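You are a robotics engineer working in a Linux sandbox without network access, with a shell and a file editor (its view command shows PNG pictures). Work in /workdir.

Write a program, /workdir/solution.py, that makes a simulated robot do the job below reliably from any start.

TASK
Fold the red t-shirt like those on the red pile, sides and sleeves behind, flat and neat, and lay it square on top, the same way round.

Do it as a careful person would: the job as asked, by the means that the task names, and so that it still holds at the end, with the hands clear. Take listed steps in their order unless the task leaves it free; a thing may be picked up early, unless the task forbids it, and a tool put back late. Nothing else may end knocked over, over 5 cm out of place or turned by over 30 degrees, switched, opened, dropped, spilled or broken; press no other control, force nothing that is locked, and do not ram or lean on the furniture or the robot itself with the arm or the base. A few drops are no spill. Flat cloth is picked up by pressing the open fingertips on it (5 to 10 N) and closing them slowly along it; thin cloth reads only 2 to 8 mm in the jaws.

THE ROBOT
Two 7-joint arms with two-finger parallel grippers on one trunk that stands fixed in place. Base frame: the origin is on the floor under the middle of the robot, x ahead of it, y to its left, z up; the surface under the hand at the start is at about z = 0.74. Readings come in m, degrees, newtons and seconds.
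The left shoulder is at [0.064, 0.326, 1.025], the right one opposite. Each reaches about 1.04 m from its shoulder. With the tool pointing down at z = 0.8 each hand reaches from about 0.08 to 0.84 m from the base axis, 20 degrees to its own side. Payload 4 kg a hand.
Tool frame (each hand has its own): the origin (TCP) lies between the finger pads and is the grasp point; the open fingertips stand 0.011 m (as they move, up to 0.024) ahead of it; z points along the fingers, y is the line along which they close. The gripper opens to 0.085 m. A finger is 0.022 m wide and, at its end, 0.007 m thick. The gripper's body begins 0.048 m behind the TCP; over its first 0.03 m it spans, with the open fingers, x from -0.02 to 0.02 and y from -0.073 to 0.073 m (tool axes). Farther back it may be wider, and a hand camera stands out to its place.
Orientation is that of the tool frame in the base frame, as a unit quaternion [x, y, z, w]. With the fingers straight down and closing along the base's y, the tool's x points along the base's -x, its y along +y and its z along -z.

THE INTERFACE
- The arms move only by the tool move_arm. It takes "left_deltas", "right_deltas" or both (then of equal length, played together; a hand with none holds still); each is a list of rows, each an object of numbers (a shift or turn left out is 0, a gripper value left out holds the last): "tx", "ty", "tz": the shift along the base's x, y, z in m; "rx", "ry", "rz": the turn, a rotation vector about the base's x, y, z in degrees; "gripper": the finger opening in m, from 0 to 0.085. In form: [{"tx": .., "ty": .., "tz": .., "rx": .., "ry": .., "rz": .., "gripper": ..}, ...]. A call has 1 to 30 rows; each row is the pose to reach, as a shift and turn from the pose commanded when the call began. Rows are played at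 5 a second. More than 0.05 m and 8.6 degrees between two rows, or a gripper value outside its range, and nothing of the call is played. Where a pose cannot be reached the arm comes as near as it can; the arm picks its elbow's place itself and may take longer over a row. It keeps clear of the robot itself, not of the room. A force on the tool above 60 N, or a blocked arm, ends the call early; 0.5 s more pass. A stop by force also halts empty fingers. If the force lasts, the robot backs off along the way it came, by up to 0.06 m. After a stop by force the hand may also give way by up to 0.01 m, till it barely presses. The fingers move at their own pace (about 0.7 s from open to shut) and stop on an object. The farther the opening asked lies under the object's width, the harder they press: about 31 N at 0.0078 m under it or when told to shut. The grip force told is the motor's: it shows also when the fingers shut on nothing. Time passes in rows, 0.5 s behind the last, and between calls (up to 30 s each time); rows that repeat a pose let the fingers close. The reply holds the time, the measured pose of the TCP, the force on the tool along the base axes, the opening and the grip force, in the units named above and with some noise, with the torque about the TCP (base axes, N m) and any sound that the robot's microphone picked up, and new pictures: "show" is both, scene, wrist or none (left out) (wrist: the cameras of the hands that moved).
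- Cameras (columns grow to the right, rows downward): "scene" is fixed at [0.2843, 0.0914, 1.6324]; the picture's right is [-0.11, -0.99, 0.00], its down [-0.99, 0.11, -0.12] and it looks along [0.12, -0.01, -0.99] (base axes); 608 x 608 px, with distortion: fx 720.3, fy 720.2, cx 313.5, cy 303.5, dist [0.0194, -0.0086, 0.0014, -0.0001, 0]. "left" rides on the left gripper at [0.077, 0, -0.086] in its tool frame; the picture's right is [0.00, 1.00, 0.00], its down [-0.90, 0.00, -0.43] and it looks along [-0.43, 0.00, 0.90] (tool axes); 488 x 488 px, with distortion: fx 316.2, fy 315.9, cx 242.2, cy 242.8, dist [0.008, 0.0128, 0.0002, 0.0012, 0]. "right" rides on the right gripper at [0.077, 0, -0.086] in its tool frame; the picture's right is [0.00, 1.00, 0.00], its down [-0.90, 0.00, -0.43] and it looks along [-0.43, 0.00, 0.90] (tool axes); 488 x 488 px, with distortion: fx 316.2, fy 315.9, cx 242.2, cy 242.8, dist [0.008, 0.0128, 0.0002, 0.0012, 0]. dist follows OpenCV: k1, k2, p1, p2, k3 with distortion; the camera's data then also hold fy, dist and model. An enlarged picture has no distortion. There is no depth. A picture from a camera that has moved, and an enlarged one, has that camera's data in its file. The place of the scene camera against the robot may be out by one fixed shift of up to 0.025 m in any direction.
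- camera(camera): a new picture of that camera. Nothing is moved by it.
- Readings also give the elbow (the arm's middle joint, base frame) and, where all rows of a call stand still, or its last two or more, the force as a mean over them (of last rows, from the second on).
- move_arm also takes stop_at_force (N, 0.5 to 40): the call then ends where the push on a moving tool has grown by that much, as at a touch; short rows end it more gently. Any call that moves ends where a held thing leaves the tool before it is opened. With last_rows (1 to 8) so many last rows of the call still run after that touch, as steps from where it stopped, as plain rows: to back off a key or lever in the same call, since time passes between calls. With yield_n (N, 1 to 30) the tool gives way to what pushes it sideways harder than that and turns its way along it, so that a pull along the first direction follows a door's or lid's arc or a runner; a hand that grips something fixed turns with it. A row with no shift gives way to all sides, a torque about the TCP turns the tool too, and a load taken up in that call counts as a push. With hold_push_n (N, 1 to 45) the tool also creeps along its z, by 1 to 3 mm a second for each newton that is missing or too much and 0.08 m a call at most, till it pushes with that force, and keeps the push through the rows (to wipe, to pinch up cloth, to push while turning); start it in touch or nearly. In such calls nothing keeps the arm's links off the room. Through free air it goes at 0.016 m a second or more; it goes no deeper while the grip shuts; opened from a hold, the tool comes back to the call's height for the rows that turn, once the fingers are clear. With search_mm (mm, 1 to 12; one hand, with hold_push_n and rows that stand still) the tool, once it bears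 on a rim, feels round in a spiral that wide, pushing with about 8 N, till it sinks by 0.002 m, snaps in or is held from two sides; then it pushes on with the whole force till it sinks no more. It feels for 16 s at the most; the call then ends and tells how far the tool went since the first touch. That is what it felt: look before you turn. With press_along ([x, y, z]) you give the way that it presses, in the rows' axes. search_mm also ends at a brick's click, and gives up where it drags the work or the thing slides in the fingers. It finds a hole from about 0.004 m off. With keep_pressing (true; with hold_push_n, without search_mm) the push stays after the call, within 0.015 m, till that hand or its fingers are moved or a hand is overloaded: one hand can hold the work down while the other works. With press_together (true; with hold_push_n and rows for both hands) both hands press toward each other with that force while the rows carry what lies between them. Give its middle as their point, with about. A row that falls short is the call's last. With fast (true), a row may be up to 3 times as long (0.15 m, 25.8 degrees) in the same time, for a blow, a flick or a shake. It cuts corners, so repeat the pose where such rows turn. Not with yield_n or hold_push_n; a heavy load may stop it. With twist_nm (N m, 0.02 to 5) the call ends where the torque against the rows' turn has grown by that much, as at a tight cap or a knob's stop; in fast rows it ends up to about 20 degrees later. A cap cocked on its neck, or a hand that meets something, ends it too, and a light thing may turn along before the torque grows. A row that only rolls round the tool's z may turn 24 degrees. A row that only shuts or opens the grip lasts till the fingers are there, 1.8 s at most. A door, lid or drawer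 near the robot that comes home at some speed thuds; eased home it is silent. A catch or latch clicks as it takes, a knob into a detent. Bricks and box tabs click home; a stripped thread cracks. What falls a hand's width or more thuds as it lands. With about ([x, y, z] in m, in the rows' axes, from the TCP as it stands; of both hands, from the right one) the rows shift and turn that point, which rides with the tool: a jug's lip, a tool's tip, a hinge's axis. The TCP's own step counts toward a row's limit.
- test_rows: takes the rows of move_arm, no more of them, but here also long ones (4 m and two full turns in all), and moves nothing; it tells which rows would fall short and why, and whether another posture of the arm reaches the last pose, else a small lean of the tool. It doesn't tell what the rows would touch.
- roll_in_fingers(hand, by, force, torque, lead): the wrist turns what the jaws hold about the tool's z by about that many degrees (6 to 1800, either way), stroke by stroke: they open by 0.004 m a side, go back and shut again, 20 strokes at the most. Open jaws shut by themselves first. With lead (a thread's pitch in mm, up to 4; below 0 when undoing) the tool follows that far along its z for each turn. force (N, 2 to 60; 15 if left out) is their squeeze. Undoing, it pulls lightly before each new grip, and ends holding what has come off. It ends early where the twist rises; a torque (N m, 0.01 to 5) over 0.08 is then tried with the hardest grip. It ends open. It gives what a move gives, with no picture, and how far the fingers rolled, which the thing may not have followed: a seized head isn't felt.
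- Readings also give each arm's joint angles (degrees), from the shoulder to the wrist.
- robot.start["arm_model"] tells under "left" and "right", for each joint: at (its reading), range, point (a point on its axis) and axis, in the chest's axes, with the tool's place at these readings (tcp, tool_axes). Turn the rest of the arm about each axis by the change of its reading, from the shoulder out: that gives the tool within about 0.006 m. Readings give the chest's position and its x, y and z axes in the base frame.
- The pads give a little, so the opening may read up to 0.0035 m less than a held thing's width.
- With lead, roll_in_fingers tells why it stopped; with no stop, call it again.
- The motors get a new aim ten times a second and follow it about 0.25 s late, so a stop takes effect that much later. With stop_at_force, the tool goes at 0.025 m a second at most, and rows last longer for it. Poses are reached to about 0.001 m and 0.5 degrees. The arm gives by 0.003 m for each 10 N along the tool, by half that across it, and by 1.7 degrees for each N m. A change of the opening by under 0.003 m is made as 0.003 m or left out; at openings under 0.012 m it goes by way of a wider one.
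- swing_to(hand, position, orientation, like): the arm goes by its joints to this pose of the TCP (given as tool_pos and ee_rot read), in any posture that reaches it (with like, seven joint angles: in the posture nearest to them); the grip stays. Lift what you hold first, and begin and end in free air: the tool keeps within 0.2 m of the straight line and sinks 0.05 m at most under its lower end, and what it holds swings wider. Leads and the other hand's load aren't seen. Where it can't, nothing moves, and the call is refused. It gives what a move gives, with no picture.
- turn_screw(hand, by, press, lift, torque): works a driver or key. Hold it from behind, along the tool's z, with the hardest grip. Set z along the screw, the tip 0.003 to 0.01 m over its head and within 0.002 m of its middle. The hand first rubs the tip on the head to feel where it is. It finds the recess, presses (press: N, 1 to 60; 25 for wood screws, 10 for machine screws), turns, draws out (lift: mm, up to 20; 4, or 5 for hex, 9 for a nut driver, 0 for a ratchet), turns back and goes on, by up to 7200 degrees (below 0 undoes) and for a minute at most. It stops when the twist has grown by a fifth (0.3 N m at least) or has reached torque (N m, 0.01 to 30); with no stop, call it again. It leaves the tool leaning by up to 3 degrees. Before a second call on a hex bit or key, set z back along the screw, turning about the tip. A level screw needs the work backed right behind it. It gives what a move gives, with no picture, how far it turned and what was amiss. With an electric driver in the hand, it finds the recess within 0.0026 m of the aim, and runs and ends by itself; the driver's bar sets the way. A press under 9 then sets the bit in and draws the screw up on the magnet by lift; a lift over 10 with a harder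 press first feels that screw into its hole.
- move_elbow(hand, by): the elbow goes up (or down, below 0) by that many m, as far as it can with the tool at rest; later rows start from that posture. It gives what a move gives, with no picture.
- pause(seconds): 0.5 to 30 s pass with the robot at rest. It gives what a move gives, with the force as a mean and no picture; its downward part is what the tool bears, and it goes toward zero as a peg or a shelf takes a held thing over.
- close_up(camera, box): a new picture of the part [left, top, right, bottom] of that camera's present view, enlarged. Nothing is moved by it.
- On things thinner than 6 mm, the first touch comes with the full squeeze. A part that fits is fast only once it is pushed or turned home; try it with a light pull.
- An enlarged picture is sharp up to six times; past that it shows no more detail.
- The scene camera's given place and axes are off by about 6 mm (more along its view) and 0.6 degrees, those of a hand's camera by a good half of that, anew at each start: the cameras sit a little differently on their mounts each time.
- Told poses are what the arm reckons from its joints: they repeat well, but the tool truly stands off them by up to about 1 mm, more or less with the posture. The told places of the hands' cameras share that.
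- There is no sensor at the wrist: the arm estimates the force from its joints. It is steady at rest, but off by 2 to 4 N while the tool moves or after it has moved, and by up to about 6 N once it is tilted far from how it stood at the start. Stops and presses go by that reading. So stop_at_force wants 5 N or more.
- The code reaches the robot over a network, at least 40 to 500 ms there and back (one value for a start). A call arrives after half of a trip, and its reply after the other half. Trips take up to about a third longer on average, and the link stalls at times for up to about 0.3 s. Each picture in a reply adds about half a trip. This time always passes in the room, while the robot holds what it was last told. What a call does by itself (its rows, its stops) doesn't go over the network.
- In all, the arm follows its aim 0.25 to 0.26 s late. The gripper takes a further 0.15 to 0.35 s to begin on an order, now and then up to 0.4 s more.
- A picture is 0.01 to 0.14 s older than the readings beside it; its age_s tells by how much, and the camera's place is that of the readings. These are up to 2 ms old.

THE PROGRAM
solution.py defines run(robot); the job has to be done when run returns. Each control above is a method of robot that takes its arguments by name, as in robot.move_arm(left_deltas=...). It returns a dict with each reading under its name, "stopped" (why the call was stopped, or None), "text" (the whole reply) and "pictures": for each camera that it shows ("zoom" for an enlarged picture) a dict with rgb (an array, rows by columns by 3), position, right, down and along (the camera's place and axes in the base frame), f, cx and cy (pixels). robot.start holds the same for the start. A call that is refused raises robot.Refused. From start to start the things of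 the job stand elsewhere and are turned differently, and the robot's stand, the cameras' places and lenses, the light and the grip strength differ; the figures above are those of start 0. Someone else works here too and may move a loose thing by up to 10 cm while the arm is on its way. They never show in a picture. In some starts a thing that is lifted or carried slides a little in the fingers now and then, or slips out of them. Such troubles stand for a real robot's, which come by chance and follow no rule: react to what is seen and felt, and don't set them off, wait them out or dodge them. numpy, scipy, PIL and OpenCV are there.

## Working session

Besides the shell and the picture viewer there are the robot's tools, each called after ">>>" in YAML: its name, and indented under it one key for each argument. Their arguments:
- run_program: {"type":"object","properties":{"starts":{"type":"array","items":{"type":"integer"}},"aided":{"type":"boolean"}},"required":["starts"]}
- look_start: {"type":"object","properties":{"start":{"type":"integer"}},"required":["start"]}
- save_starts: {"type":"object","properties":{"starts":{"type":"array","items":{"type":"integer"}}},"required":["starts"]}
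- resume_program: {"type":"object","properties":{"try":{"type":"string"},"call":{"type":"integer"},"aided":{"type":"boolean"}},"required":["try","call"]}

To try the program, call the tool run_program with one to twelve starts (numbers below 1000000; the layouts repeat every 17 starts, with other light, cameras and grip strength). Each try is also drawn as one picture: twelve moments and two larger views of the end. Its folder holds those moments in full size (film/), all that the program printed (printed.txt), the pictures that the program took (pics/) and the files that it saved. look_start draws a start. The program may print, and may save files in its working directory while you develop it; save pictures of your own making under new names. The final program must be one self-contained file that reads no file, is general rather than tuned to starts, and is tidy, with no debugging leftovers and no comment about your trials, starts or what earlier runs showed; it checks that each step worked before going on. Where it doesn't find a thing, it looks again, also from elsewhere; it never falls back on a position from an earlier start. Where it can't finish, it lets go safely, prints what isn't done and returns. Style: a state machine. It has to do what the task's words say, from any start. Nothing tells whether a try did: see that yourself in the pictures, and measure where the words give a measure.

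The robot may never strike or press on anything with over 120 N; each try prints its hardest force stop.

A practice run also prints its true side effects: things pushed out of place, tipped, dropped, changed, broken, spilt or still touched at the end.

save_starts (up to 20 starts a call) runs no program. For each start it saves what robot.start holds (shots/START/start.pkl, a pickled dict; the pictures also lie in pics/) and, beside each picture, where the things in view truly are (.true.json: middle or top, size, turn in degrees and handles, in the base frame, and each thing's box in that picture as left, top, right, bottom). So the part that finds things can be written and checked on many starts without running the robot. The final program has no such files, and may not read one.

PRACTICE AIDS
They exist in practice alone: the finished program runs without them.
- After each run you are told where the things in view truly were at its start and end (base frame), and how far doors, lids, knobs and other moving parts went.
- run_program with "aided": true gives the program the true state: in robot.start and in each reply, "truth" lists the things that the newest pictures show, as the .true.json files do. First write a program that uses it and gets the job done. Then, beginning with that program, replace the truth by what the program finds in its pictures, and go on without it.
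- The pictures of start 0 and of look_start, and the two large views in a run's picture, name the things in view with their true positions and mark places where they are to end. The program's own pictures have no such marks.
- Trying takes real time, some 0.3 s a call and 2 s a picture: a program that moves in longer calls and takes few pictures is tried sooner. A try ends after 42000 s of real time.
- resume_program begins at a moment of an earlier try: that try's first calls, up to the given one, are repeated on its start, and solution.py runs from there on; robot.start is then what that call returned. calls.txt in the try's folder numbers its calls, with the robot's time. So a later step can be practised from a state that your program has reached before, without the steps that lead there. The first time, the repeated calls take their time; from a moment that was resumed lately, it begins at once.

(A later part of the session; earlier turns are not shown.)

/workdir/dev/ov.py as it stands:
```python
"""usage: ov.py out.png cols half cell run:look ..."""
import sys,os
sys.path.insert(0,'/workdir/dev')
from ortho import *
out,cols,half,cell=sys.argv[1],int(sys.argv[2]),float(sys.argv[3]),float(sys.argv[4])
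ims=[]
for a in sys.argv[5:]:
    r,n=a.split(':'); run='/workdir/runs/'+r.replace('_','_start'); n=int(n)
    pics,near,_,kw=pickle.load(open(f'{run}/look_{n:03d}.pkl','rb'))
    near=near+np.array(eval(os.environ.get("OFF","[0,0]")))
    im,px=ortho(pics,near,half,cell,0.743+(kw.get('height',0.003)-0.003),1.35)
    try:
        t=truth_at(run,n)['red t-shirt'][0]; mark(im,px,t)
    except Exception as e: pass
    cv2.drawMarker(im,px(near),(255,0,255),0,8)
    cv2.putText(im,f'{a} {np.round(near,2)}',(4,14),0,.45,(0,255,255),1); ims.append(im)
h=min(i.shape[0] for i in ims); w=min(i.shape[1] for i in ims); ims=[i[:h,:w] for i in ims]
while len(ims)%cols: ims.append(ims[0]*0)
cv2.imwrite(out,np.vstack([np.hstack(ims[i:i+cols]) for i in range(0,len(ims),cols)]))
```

>>> run_program:
  starts: [0,1,2,3,4,5,9,10,11,12,13,14]
  aided: true

```text
start 0: the program ran to its end; ended at 148 s after 49 calls; force stops 0; side effects: none; picture: runs/008_start0/film.png
truly, at the start (base frame, m): red t-shirt middle [0.426, 0.16, 0.781], its own corners (two of the hem, then the upper outer ends) [[0.292, 0.21, 0.742], [0.427, 0.179, 0.741], [0.337, 0.086, 0.743], [0.36, 0.242, 0.741]], the middle of its top edge [0.567, 0.145, 0.749], 13% lying open
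truly, at the end (base frame, m): red t-shirt middle [0.706, 0.134, 0.753], its own corners (two of the hem, then the upper outer ends) [[0.728, 0.532, 0.742], [0.693, 0.224, 0.779], [0.495, -0.096, 0.745], [0.616, -0.025, 0.754]], the middle of its top edge [0.788, -0.141, 0.742], 37% lying open
too often take_corner

start 1: the program ran to its end; ended at 202 s after 63 calls; force stops 0; side effects: st tee is still touched; picture: runs/008_start1/film.png
truly, at the start (base frame, m): red t-shirt middle [0.609, 0.198, 0.781], its own corners (two of the hem, then the upper outer ends) [[0.485, 0.27, 0.742], [0.613, 0.217, 0.741], [0.508, 0.141, 0.743], [0.558, 0.29, 0.741]], the middle of its top edge [0.744, 0.159, 0.749], 13% lying open; folded red t-shirt middle [0.704, -0.206, 0.769], turned -108.0 degrees
truly, at the end (base frame, m): red t-shirt middle [0.577, 0.342, 0.744], its own corners (two of the hem, then the upper outer ends) [[0.351, -0.042, 0.749], [0.791, 0.011, 0.742], [0.869, 0.572, 0.749], [0.554, 0.461, 0.741]], the middle of its top edge [0.527, 0.645, 0.742], 82% lying open; folded red t-shirt middle [0.704, -0.206, 0.769], turned -108.0 degrees; folded red t-shirt middle [0.704, -0.205, 0.749], turned -111.0 degrees
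too late lay_by_side

start 2: the program ran to its end; ended at 220 s after 66 calls; force stops 0; side effects: none; picture: runs/008_start2/film.png
truly, at the start (base frame, m): red t-shirt middle [0.509, -0.376, 0.781], its own corners (two of the hem, then the upper outer ends) [[0.381, -0.311, 0.742], [0.512, -0.357, 0.741], [0.412, -0.439, 0.743], [0.452, -0.287, 0.741]], the middle of its top edge [0.646, -0.407, 0.749], 13% lying open; folded red t-shirt middle [0.589, -0.77, 0.769], turned -73.0 degrees; folded red t-shirt middle [0.593, -0.776, 0.749], turned -75.0 degrees
truly, at the end (base frame, m): red t-shirt middle [0.725, -0.177, 0.747], its own corners (two of the hem, then the upper outer ends) [[0.737, 0.157, 0.742], [0.595, 0.171, 0.747], [0.788, -0.342, 0.745], [0.696, -0.348, 0.741]], the middle of its top edge [0.739, -0.489, 0.742], 55% lying open
setback in fold_in_half the cloth lies out of reach
too late take_corner

start 3: the program ran to its end; ended at 193 s after 59 calls; force stops 0; side effects: none; picture: runs/008_start3/film.png
truly, at the start (base frame, m): red t-shirt middle [0.41, 0.039, 0.781], its own corners (two of the hem, then the upper outer ends) [[0.268, 0.024, 0.742], [0.403, 0.056, 0.741], [0.363, -0.066, 0.743], [0.315, 0.083, 0.741]], the middle of its top edge [0.543, 0.087, 0.749], 13% lying open; folded red t-shirt middle [0.536, -0.39, 0.769], turned -96.0 degrees; folded red t-shirt middle [0.54, -0.403, 0.749], turned -99.0 degrees
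truly, at the end (base frame, m): red t-shirt middle [0.67, 0.1, 0.754], its own corners (two of the hem, then the upper outer ends) [[0.823, 0.507, 0.742], [0.57, 0.12, 0.757], [0.564, -0.174, 0.741], [0.51, 0.062, 0.742]], the middle of its top edge [0.81, -0.136, 0.765], 35% lying open
too often take_corner

start 4: the program ran to its end; ended at 194 s after 67 calls; force stops 0; side effects: st tee is still touched; picture: runs/008_start4/film.png
truly, at the start (base frame, m): red t-shirt middle [0.413, -0.352, 0.781], its own corners (two of the hem, then the upper outer ends) [[0.275, -0.313, 0.742], [0.412, -0.333, 0.741], [0.33, -0.433, 0.743], [0.34, -0.276, 0.741]], the middle of its top edge [0.554, -0.356, 0.749], 13% lying open; folded red t-shirt middle [0.491, -0.733, 0.769], turned -97.0 degrees; folded red t-shirt middle [0.494, -0.744, 0.749], turned -100.0 degrees
truly, at the end (base frame, m): red t-shirt middle [0.486, -0.206, 0.747], its own corners (two of the hem, then the upper outer ends) [[0.591, 0.107, 0.742], [0.46, 0.125, 0.742], [0.476, -0.398, 0.741], [0.75, -0.316, 0.747]], the middle of its top edge [0.457, -0.497, 0.743], 70% lying open
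too often lay_by_side

start 5: the program ran to its end; ended at 153 s after 49 calls; force stops 0; side effects: none; picture: runs/008_start5/film.png
truly, at the start (base frame, m): red t-shirt middle [0.486, 0.143, 0.781], its own corners (two of the hem, then the upper outer ends) [[0.352, 0.193, 0.742], [0.487, 0.162, 0.741], [0.397, 0.07, 0.743], [0.421, 0.225, 0.741]], the middle of its top edge [0.626, 0.127, 0.749], 13% lying open; folded red t-shirt middle [0.488, -0.279, 0.769], turned -97.0 degrees; folded red t-shirt middle [0.491, -0.291, 0.749], turned -100.0 degrees
truly, at the end (base frame, m): red t-shirt middle [0.694, 0.22, 0.751], its own corners (two of the hem, then the upper outer ends) [[0.692, 0.632, 0.748], [0.567, 0.353, 0.753], [0.671, 0.041, 0.741], [0.494, 0.124, 0.746]], the middle of its top edge [0.801, -0.064, 0.76], 40% lying open
too often take_corner

start 9: the program ran to its end; ended at 205 s after 59 calls; force stops 0; side effects: none; picture: runs/008_start9/film.png
truly, at the start (base frame, m): red t-shirt middle [0.499, -0.104, 0.781], its own corners (two of the hem, then the upper outer ends) [[0.355, -0.098, 0.742], [0.493, -0.086, 0.741], [0.436, -0.201, 0.743], [0.411, -0.046, 0.741]], the middle of its top edge [0.637, -0.076, 0.749], 13% lying open
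truly, at the end (base frame, m): red t-shirt middle [0.695, 0.031, 0.752], its own corners (two of the hem, then the upper outer ends) [[0.792, 0.36, 0.752], [0.698, 0.157, 0.749], [0.468, -0.034, 0.746], [0.623, -0.092, 0.755]], the middle of its top edge [0.696, -0.2, 0.752], 41% lying open
too often take_corner

start 10: the program ran to its end; ended at 215 s after 71 calls; force stops 0; side effects: st tee is still touched; picture: runs/008_start10/film.png
truly, at the start (base frame, m): red t-shirt middle [0.592, -0.201, 0.781], its own corners (two of the hem, then the upper outer ends) [[0.475, -0.118, 0.742], [0.598, -0.183, 0.741], [0.487, -0.249, 0.743], [0.55, -0.104, 0.741]], the middle of its top edge [0.724, -0.252, 0.749], 13% lying open
truly, at the end (base frame, m): red t-shirt middle [0.661, -0.029, 0.747], its own corners (two of the hem, then the upper outer ends) [[0.825, 0.377, 0.746], [0.473, 0.066, 0.758], [0.787, -0.376, 0.745], [0.408, 0.076, 0.741]], the middle of its top edge [0.534, -0.238, 0.742], 55% lying open
setback in lay_diagonal the cloth slipped out of the left hand
too late lay_by_side

start 11: the program ran to its end; ended at 150 s after 49 calls; force stops 0; side effects: none; picture: runs/008_start11/film.png
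truly, at the start (base frame, m): red t-shirt middle [0.451, 0.17, 0.781], its own corners (two of the hem, then the upper outer ends) [[0.335, 0.254, 0.742], [0.457, 0.188, 0.741], [0.346, 0.123, 0.743], [0.409, 0.267, 0.741]], the middle of its top edge [0.583, 0.119, 0.749], 13% lying open; folded red t-shirt middle [0.488, -0.253, 0.769], turned -106.0 degrees; folded red t-shirt middle [0.488, -0.254, 0.749], turned -108.0 degrees
truly, at the end (base frame, m): red t-shirt middle [0.677, 0.3, 0.749], its own corners (two of the hem, then the upper outer ends) [[0.747, 0.699, 0.742], [0.483, 0.475, 0.742], [0.637, -0.008, 0.741], [0.485, 0.389, 0.741]], the middle of its top edge [0.628, 0.048, 0.742], 52% lying open
too often take_corner

start 12: the program ran to its end; ended at 171 s after 48 calls; force stops 0; side effects: none; picture: runs/008_start12/film.png
truly, at the start (base frame, m): red t-shirt middle [0.391, -0.118, 0.781], its own corners (two of the hem, then the upper outer ends) [[0.248, -0.122, 0.742], [0.384, -0.1, 0.741], [0.336, -0.22, 0.743], [0.299, -0.067, 0.741]], the middle of its top edge [0.526, -0.08, 0.749], 13% lying open; folded red t-shirt middle [0.487, -0.45, 0.769], turned -80.0 degrees; folded red t-shirt middle [0.491, -0.449, 0.749], turned -83.0 degrees
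truly, at the end (base frame, m): red t-shirt middle [0.667, 0.011, 0.751], its own corners (two of the hem, then the upper outer ends) [[0.722, 0.388, 0.742], [0.494, 0.257, 0.742], [0.54, -0.245, 0.741], [0.594, -0.04, 0.741]], the middle of its top edge [0.767, -0.228, 0.743], 51% lying open
too often take_corner

start 13: the program ran to its end; ended at 228 s after 72 calls; force stops 0; side effects: st tee is still touched; picture: runs/008_start13/film.png
truly, at the start (base frame, m): red t-shirt middle [0.424, -0.223, 0.781], its own corners (two of the hem, then the upper outer ends) [[0.28, -0.219, 0.742], [0.418, -0.205, 0.741], [0.362, -0.321, 0.743], [0.335, -0.166, 0.741]], the middle of its top edge [0.561, -0.193, 0.749], 13% lying open; folded red t-shirt middle [0.497, -0.558, 0.769], turned -96.0 degrees; folded red t-shirt middle [0.501, -0.572, 0.749], turned -98.0 degrees
truly, at the end (base frame, m): red t-shirt middle [0.486, -0.063, 0.745], its own corners (two of the hem, then the upper outer ends) [[0.653, 0.307, 0.746], [0.419, 0.291, 0.743], [0.533, -0.225, 0.742], [0.763, -0.249, 0.75]], the middle of its top edge [0.447, -0.369, 0.742], 71% lying open; folded red t-shirt middle [0.497, -0.558, 0.769], turned -96.0 degrees; folded red t-shirt middle [0.501, -0.572, 0.749], turned -98.0 degrees
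too late lay_by_side

start 14: the program ran to its end; ended at 142 s after 49 calls; force stops 0; side effects: none; picture: runs/008_start14/film.png
truly, at the start (base frame, m): red t-shirt middle [0.59, -0.126, 0.781], its own corners (two of the hem, then the upper outer ends) [[0.447, -0.117, 0.742], [0.586, -0.108, 0.741], [0.526, -0.222, 0.743], [0.504, -0.066, 0.741]], the middle of its top edge [0.729, -0.101, 0.749], 13% lying open
truly, at the end (base frame, m): red t-shirt middle [0.697, 0.051, 0.748], its own corners (two of the hem, then the upper outer ends) [[0.762, 0.476, 0.749], [0.504, 0.257, 0.747], [0.694, -0.256, 0.748], [0.44, 0.02, 0.746]], the middle of its top edge [0.727, -0.226, 0.742], 53% lying open
too often take_corner
```

```bash
cd /workdir; for k in 0 1 2 3 4 5 9 10 11 12 13 14; do echo "#### $k: $(ls runs/008_start$k | grep look | sed 's/look_//;s/.pkl//' | tr '\n' ' ')"; grep -E '^==|sides|first fold|strip|SETB|tension' runs/008_start$k/log.txt | sed 's/np.float64//g' | cut -c1-130 | awk '/^==/{printf "%s ", $2; next}{print "\n   " $0}' | grep -v '^$' ; echo; done | head -230
```

```text
#### 0: 006 012 013 022 032 033 039 040 049 
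survey take_corner take_opposite lay_diagonal 
      tension -1.1 span 0.681
inspect 
      sides [(5.1, False, -136, 134), (15.7, False, -112, 158), (21.1, False, 121, -149)] print 0.0 area 0.198
lay_by_side 
      tension 0.4 span 0.622
inspect 
      sides [(15.0, False, -120, -30), (17.4, False, -101, -11), (29.9, False, -82, -172)] print 0.0003 area 0.163
take_corner take_opposite lay_diagonal 
      tension 0.2 span 0.68
inspect 
      sides [(34.9, False, -91, 179), (34.9, False, -91, 179), (37.3, False, -117, -27)] print 0.0 area 0.122

#### 1: 006 012 013 022 032 033 039 040 049 059 
survey take_corner take_opposite lay_diagonal 
      tension 0.3 span 0.68
inspect 
      sides [(5.6, False, -129, 141), (15.2, False, -108, 162), (19.3, False, 125, -145)] print 0.0 area 0.189
lay_by_side 
      tension 1.8 span 0.622
inspect 
      sides [(15.8, False, -115, -25), (21.2, False, -105, -15), (33.7, False, -89, -179)] print 0.0008 area 0.162
take_corner take_opposite lay_diagonal 
      tension 1.1 span 0.679
inspect 
      sides [(6.5, False, 145, -125), (11.5, False, 127, -143), (16.6, False, -124, 146)] print 0.0069 area 0.215
lay_by_side 
      tension 0.6 span 0.622
inspect 
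      sides [(5.8, True, 99, 9), (13.8, True, 79, 169), (14.9, True, 98, -172)] print 0.007 area 0.29

#### 2: 007 013 014 023 033 043 053 063 066 
survey take_corner take_opposite lay_diagonal 
      tension -0.3 span 0.681
inspect 
      sides [(4.2, False, -136, 134), (14.6, False, -115, 155), (20.2, False, 122, -148)] print 0.0 area 0.199
lay_by_side 
      tension 1.3 span 0.622
inspect 
      sides [(7.8, False, -78, -168), (15.4, True, -99, -9), (15.7, True, 86, -4)] print 0.001 area 0.236
lay_by_side 
      tension -0.1 span 0.62
inspect 
      sides [(4.6, True, -96, -6), (13.1, True, -97, 173), (14.9, True, -75, -165)] print 0.0067 area 0.296
lay_by_side 
      tension 1.3 span 0.623
inspect 
      sides [(4.3, True, -87, -177), (17.1, True, -106, -16), (17.7, True, -68, -158)] print 0.0069 area 0.266
      first fold 0.003 [-0.034 -0.027 -0.019 -0.015 -0.009 -0.004 -0.002 -0.001  0.    -0.005] 0.009
tuck_second_side fold_in_half 
      strip 0.278 0.68 0.0027
   SETBACK the cloth lies out of reach
inspect 
      sides [(17.1, True, 93, 3), (20.7, True, -68, -158), (21.1, True, -104, -14)] print 0.0067 area 0.188

#### 3: 006 012 013 022 032 033 039 040 049 059 
survey take_corner take_opposite lay_diagonal 
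      tension 1.6 span 0.679
inspect 
      sides [(4.9, False, -139, 131), (14.7, False, -118, 152), (19.1, False, 101, 11)] print 0.0 area 0.201
lay_by_side 
      tension 2.7 span 0.622
inspect 
      sides [(16.8, False, -100, -10), (20.7, False, -129, -39), (28.4, False, -80, -170)] print 0.0005 area 0.167
take_corner take_opposite lay_diagonal 
      tension 1.6 span 0.679
inspect 
      sides [(11.1, False, -122, 148), (12.2, False, -141, 129), (16.0, False, 124, -146)] print 0.0 area 0.189
lay_by_side 
      tension 1.4 span 0.622
inspect 
      sides [(23.7, False, -103, -13), (34.9, False, 146, -124), (38.1, False, -76, -166)] print 0.0 area 0.118

#### 4: 007 013 014 023 033 043 053 063 
survey take_corner take_opposite lay_diagonal 
      tension 1.9 span 0.681
inspect 
      sides [(5.1, False, -134, 136), (14.5, False, -114, 156), (19.5, False, 122, -148)] print 0.0 area 0.211
lay_by_side 
      tension 2.4 span 0.622
inspect 
      sides [(6.2, False, -83, -173), (14.9, True, 95, 5), (15.9, True, -104, -14)] print 0.0009 area 0.262
lay_by_side 
      tension 1.7 span 0.622
inspect 
      sides [(4.6, True, -95, -5), (14.3, True, -96, 174), (15.2, True, -75, -165)] print 0.0067 area 0.287
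lay_by_side 
      tension 1.5 span 0.622
inspect 
      sides [(8.7, False, -90, 180), (12.9, False, 99, -171), (16.2, True, -110, -20)] print 0.0068 area 0.262
lay_by_side 
      tension 1.9 span 0.621
inspect 
      sides [(10.4, False, -81, 9), (14.8, False, -98, -8), (16.5, True, 72, -18)] print 0.0067 area 0.245

#### 5: 006 012 013 022 032 033 039 040 049 
survey take_corner take_opposite lay_diagonal 
      tension 0.3 span 0.68
inspect 
      sides [(7.3, False, -128, 142), (16.5, False, -105, 165), (20.7, False, 112, 22)] print 0.0 area 0.182
lay_by_side 
      tension 1.4 span 0.623
inspect 
      sides [(16.7, False, -109, -19), (18.4, False, -100, -10), (19.4, False, -118, -28)] print 0.0004 area 0.145
take_corner take_opposite lay_diagonal 
      tension 1.3 span 0.68
inspect 
      sides [(19.3, False, -110, 160), (20.2, False, -99, 171), (20.4, False, -118, 152)] print 0.0 area 0.134

#### 9: 006 012 013 022 032 033 039 040 049 059 
survey take_corner take_opposite lay_diagonal 
      tension 0.9 span 0.679
inspect 
      sides [(6.7, False, -131, 139), (18.0, False, -110, 160), (18.3, False, 124, -146)] print 0.0 area 0.183
lay_by_side 
      tension 0.7 span 0.623
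inspect 
      sides [(16.0, False, -105, -15), (17.1, False, -118, -28), (30.8, False, -86, -176)] print 0.0004 area 0.153
take_corner take_opposite lay_diagonal 
      tension 0.7 span 0.681
inspect 
      sides [(11.3, False, -112, 158), (17.3, False, 132, -138), (21.6, False, 148, -122)] print 0.0 area 0.202
lay_by_side 
      tension 0.7 span 0.622
inspect 
      sides [(16.8, False, -128, 142), (25.4, False, -101, -11), (35.7, False, -89, -179)] print 0.0012 area 0.139

#### 10: 006 012 013 022 032 033 039 040 048 049 057 058 067 
survey take_corner take_opposite lay_diagonal 
      tension 0.6 span 0.68
inspect 
      sides [(5.3, False, -130, 140), (16.0, False, -108, 162), (21.1, False, 108, 18)] print 0.0 area 0.195
lay_by_side 
      tension 1.2 span 0.62
inspect 
      sides [(18.2, False, -102, -12), (19.8, False, -79, 11), (30.3, False, -81, -171)] print 0.0003 area 0.154
take_corner take_opposite lay_diagonal 
   SETBACK the cloth slipped out of the left hand
take_opposite take_opposite lay_diagonal 
      tension 1.6 span 0.68
inspect 
      sides [(6.9, False, -133, 137), (15.1, False, -112, 158), (18.4, False, 122, -148)] print 0.0 area 0.194

#### 11: 006 012 013 022 032 033 039 040 049 
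survey take_corner take_opposite lay_diagonal 
      tension 1.0 span 0.68
inspect 
      sides [(7.3, False, -138, 132), (17.6, False, -114, 156), (20.3, False, 99, 9)] print 0.0 area 0.187
lay_by_side 
      tension 1.0 span 0.623
inspect 
      sides [(16.7, False, -101, -11), (29.5, False, -82, -172), (34.1, False, -131, -41)] print 0.0005 area 0.16
take_corner take_opposite lay_diagonal 
      tension 2.6 span 0.678
inspect 
      sides [(15.4, False, 112, -158), (15.4, False, 112, -158), (16.0, False, 110, -160)] print 0.0 area 0.183

#### 12: 006 012 013 021 031 032 038 039 048 
survey take_corner take_opposite lay_diagonal 
      tension 0.6 span 0.68
inspect 
      sides [(3.9, False, -135, 135), (15.8, False, -113, 157), (20.2, False, 122, -148)] print 0.0 area 0.191
lay_by_side 
      tension 2.3 span 0.622
inspect 
      sides [(15.7, False, -120, -30), (17.5, False, -101, -11), (33.9, False, -68, -158)] print 0.001 area 0.17
take_corner take_opposite lay_diagonal 
      tension 2.6 span 0.68
inspect 
      sides [(16.2, True, -86, -176), (16.9, True, 97, -173), (17.3, False, 114, -156)] print 0.002 area 0.172

#### 13: 006 012 013 022 032 033 039 040 049 058 068 
survey take_corner take_opposite lay_diagonal 
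      tension 0.4 span 0.681
inspect 
      sides [(6.4, False, -133, 137), (15.6, False, -112, 158), (17.8, False, 103, 13)] print 0.0 area 0.191
lay_by_side 
      tension 1.3 span 0.622
inspect 
      sides [(17.3, False, -117, -27), (21.1, False, -105, -15), (34.7, False, -86, -176)] print 0.0005 area 0.16
take_corner take_opposite lay_diagonal 
      tension 1.6 span 0.681
inspect 
      sides [(4.1, False, -130, 140), (13.3, False, -110, 160), (18.6, False, 130, -140)] print 0.0 area 0.231
lay_by_side 
      tension -0.7 span 0.622
inspect 
      sides [(13.1, True, -85, -175), (16.4, False, 74, 164), (17.3, True, -103, 167)] print 0.001 area 0.275
lay_by_side 
      tension 1.8 span 0.618
inspect 
      sides [(4.1, True, -90, 0), (17.0, False, 96, 6), (18.5, True, -71, -161)] print 0.0067 area 0.252
      first fold 0.0038 [-0.021 -0.022 -0.021 -0.023 -0.021 -0.023 -0.025 -0.026 -0.028 -0.036] 0.006

#### 14: 006 012 013 022 032 033 039 040 049 
survey take_corner take_opposite lay_diagonal 
      tension 0.8 span 0.681
inspect 
      sides [(6.2, False, -137, 133), (16.9, False, -114, 156), (17.9, False, -104, 166)] print 0.0 area 0.189
lay_by_side 
      tension 2.2 span 0.622
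inspect 
      sides [(18.9, False, -113, -23), (21.4, False, -99, -9), (35.6, False, -83, -173)] print 0.0012 area 0.16
take_corner take_opposite lay_diagonal 
      tension 1.7 span 0.681
inspect 
      sides [(14.8, False, -108, 162), (15.7, False, -105, 165), (19.3, False, 96, -174)] print 0.0003 area 0.181
```

```bash
cd /workdir; python3 dev/fit.py /tmp/a.png 4 0.0022 008_0:22 008_2:23 008_4:23 008_5:22 008_9:22 008_10:22 008_11:22 008_14:22 >/dev/null; python3 dev/ov.py /tmp/b.png 4 0.42 0.0022 008_0:32 008_2:33 008_4:33 008_5:32 008_9:32 008_10:32 008_11:32 008_14:32; python3 dev/ov.py /tmp/c.png 2 0.42 0.0013 008_0:22 008_4:23; grep -A14 -m1 '== inspect' runs/008_start0/log.txt | cut -c1-260
```

```text
== inspect
21 66.3s/2232 move7 l[0.6731,0.3755,1.2214] w85.2 F[1.7,2.2,-1.6] g0 J[-1,36,12,25,-9,102,2] r[0.6405,-0.0608,1.2208] w85.2 F[0.6,-0.7,-1.5] g0 J[17,39,-36,25,28,98,-7] 
      T neck[0.47,-0.059,0.742] own[[0.761,0.554,0.742],[0.446,0.241,0.762],[0.8,-0.183,0.761],[0.325,0.287,0.746]] top0.777 open0.58
22 68.1s/2238 move3 l[0.4115,0.3822,1.2192] w85.2 F[2.7,1.7,-1.2] g0 J[4,-1,12,77,0,94,0] r[0.4107,-0.0187,1.219] w85.2 F[0.8,1.1,-1.1] g0 J[15,21,-46,56,18,99,-12] 
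      T neck[0.47,-0.059,0.742] own[[0.761,0.554,0.742],[0.446,0.241,0.762],[0.8,-0.183,0.761],[0.325,0.287,0.746]] top0.777 open0.58
   sides [(5.1, False, -136, 134), (15.7, False, -112, 158), (21.1, False, 121, -149)] print 0.0 area 0.198
   pinch {'left': ([0.764, 0.533], -127), 'right': ([0.409, 0.067], 53)} {}
23 71.8s/2261 move8 l[0.7659,0.5359,0.7784] w40.0 F[2.4,0.2,-0.1] g0 J[-12,75,19,25,-17,78,-34] r[0.4091,0.0667,0.7775] w40.4 F[1.8,-0.1,0.7] g0 J[28,53,-35,87,36,52,-23] 
24 73.7s/2324 move6F l[0.7657,0.5345,0.7642] w40.0 F[1.4,1.3,1.8] g1 J[-11,75,19,27,-16,76,-33] stopped in row 6 (left hand): the force on the tool changed by as much
25 75.3s/2382 move6F r[0.4101,0.0666,0.765] w40.4 F[1.0,-0.7,2.7] g0 J[29,54,-34,88,37,50,-24] stopped in row 5 (right hand): the force on the tool changed by as muc
26 78.6s/2557 move7 l[0.7655,0.5347,0.7658] w3.6 F[0.2,1.2,2.6] g31 J[-12,75,19,26,-17,76,-33] r[0.4103,0.067,0.7664] w4.0 F[1.3,-1.0,3.2] g27 J[29,54,-34,88,37,50,-24] 
== lay_by_side
   lane (np.float64(1.0), 0.622, 0.53, 0.85) [0.807 0.195] 0 travel 0.53
27 81.9s/2757 move11 l[0.2778,0.4957,1.268] w3.6 F[1.5,0.0,-1.7] g31 J[-2,-11,25,74,7,106,-61] r[0.2749,-0.1018,1.2681] w4.0 F[1.9,0.0,-1.6] g27 J[-18,-3,-58,67,-4,106,48] 
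      T neck[0.276,-0.153,1.145] own[[0.281,0.508,1.244],[0.23,0.067,1.168],[0.323,-0.086,0.771],[0.262,-0.007,1.049]] top1.269 open0.14
```

View /tmp/a.png

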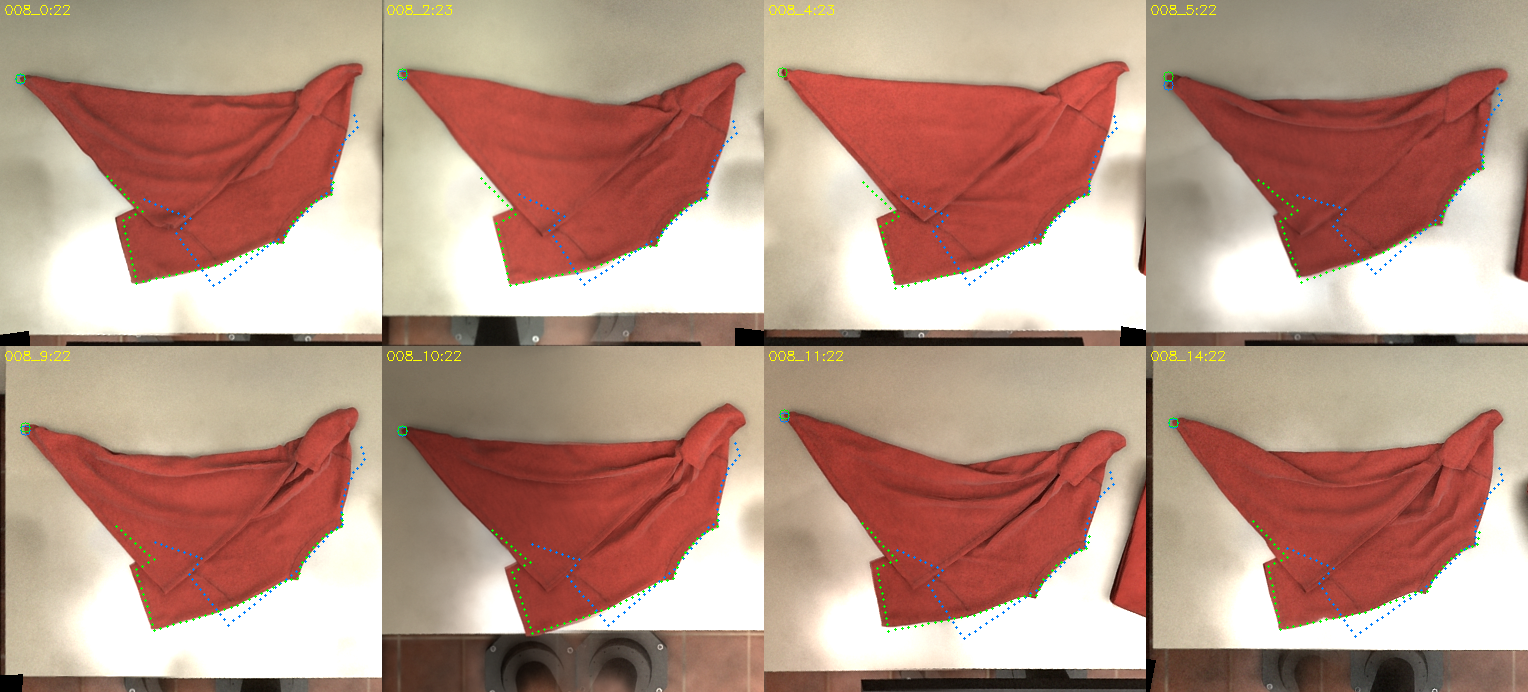

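View /tmp/b.png

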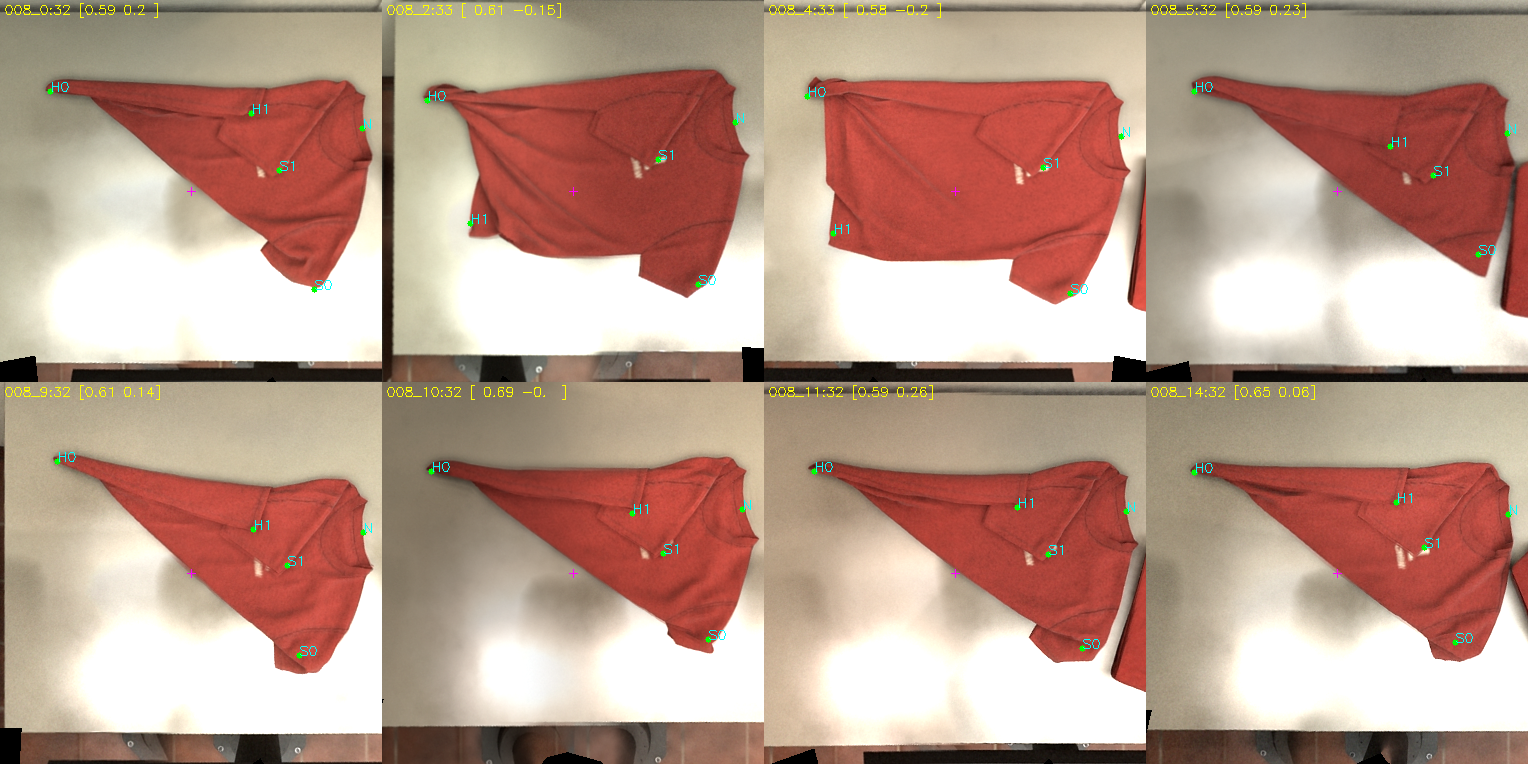

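View /tmp/c.png

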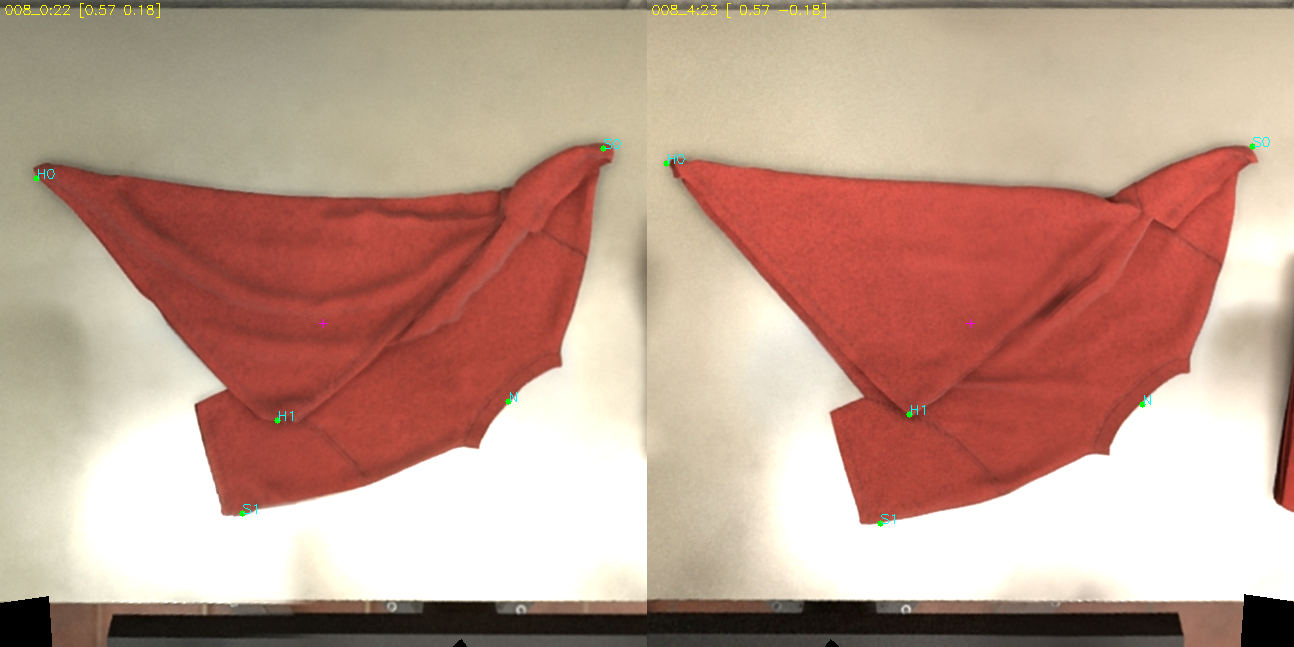

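```bash
cd /workdir; python3 dev/ov.py /tmp/b.png 3 0.42 0.0017 008_2:33 008_2:43 008_2:53 008_4:33 008_4:43 008_4:53; python3 dev/ov.py /tmp/c.png 3 0.42 0.0017 008_2:63 008_4:63 008_1:59 008_13:49 008_13:58 008_13:68; grep -A22 '== tuck_second' runs/008_start2/log.txt | cut -c1-260
```

```text
== tuck_second_side
58 197.1s/6085 move9 l[0.7851,0.1822,0.984] w2.8 F[-0.2,-0.8,-0.6] g36 J[9,58,-13,25,12,84,71] r[0.8392,-0.441,0.9831] w3.2 F[-0.9,-0.1,-1.0] g31 J[3,61,52,29,-49,78,-64] 
      T neck[0.85,-0.475,0.841] own[[0.737,0.158,0.742],[0.785,0.191,0.928],[0.799,-0.342,0.758],[0.698,-0.347,0.742]] top0.975 open0.24
59 200.9s/6200 move9 l[0.5638,0.1624,0.7733] w2.8 F[0.3,-0.9,1.6] g36 J[11,48,-12,88,14,45,56] r[0.6184,-0.46,0.7738] w3.2 F[-0.9,-0.7,1.6] g32 J[12,60,50,79,-49,63,-39] 
      T neck[0.739,-0.489,0.742] own[[0.737,0.157,0.742],[0.589,0.173,0.747],[0.788,-0.342,0.745],[0.696,-0.348,0.741]] top0.772 open0.54
60 204.0s/6265 move6 l[0.5633,0.1623,0.8725] w34.7 F[-0.7,-1.4,0.5] g0 J[10,40,-15,83,11,59,58] r[0.6175,-0.4593,0.8744] w35.2 F[-1.0,0.1,1.4] g0 J[13,52,54,75,-42,73,-43] 
      T neck[0.739,-0.489,0.742] own[[0.737,0.157,0.742],[0.595,0.171,0.747],[0.788,-0.342,0.745],[0.696,-0.348,0.741]] top0.772 open0.55
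== fold_in_half
61 207.3s/6274 move7 l[0.3904,0.3297,1.1908] w85.1 F[-1.7,0.6,-2.4] g0 J[0,-5,0,86,0,89,0] r[0.5451,-0.7322,1.19] w85.1 F[-0.4,0.1,0.8] g0 J[-28,40,48,28,-36,103,10] 
      T neck[0.739,-0.489,0.742] own[[0.737,0.157,0.742],[0.595,0.171,0.747],[0.788,-0.342,0.745],[0.696,-0.348,0.741]] top0.772 open0.55
62 210.8s/6284 move4 l[0.6673,0.0923,1.2214] w85.1 F[-1.2,-0.4,-1.7] g0 J[19,37,-8,25,6,95,-2] r[0.6763,-0.3494,1.2195] w85.1 F[0.7,-0.9,-0.2] g0 J[12,34,42,35,-28,97,10] 
      T neck[0.739,-0.489,0.742] own[[0.737,0.157,0.742],[0.595,0.171,0.747],[0.788,-0.342,0.745],[0.696,-0.348,0.741]] top0.772 open0.55
63 212.3s/6289 move1 l[0.5856,0.0688,1.2187] w85.1 F[-1.2,0.1,-1.2] g0 J[24,34,-9,30,6,103,-2] r[0.6159,-0.3502,1.2194] w84.9 F[-0.3,-0.9,-0.2] g0 J[12,32,42,35,-26,107,10] 
      T neck[0.739,-0.489,0.742] own[[0.737,0.157,0.742],[0.595,0.171,0.747],[0.788,-0.342,0.745],[0.696,-0.348,0.741]] top0.772 open0.55
   strip 0.278 0.68 0.0027
   pinch {'left': ([0.843, -0.119], -174), 'right': ([0.593, -0.143], 6)} {'thick': 0.006, 'yaws': {'left': 5.550293036669316, 'right': 146.4768483059328}}
SETBACK the cloth lies out of reach
64 214.9s/6296 move6 l[0.5832,0.0664,1.2212] w35.7 F[-1.2,0.3,-0.9] g0 J[24,35,-9,27,6,105,-2] r[0.6165,-0.3508,1.221] w34.7 F[-0.8,-1.1,-0.6] g0 J[11,33,41,32,-27,109,10] 
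== inspect
65 216.8s/6303 move2 l[0.7088,0.1067,1.2199] w85.1 F[-0.8,-0.3,-0.5] g0 J[17,38,-7,26,6,88,-1] r[0.7161,-0.348,1.2204] w85.1 F[-0.9,-1.1,0.0] g0 J[11,35,40,33,-29,91,10] 
      T neck[0.739,-0.489,0.742] own[[0.737,0.157,0.742],[0.595,0.171,0.747],[0.788,-0.342,0.745],[0.696,-0.348,0.741]] top0.772 open0.55
66 219.2s/6311 move2 l[0.5586,0.0506,1.2201] w85.1 F[-0.4,0.6,-1.1] g0 J[26,34,-9,29,6,106,-2] r[0.5558,-0.3477,1.2192] w85.1 F[-0.1,-1.9,1.2] g0 J[19,22,40,52,-17,101,11] 
      T neck[0.739,-0.489,0.742] own[[0.737,0.157,0.742],[0.595,0.171,0.747],[0.788,-0.342,0.745],[0.696,-0.348,0.741]] top0.772 open0.55
```

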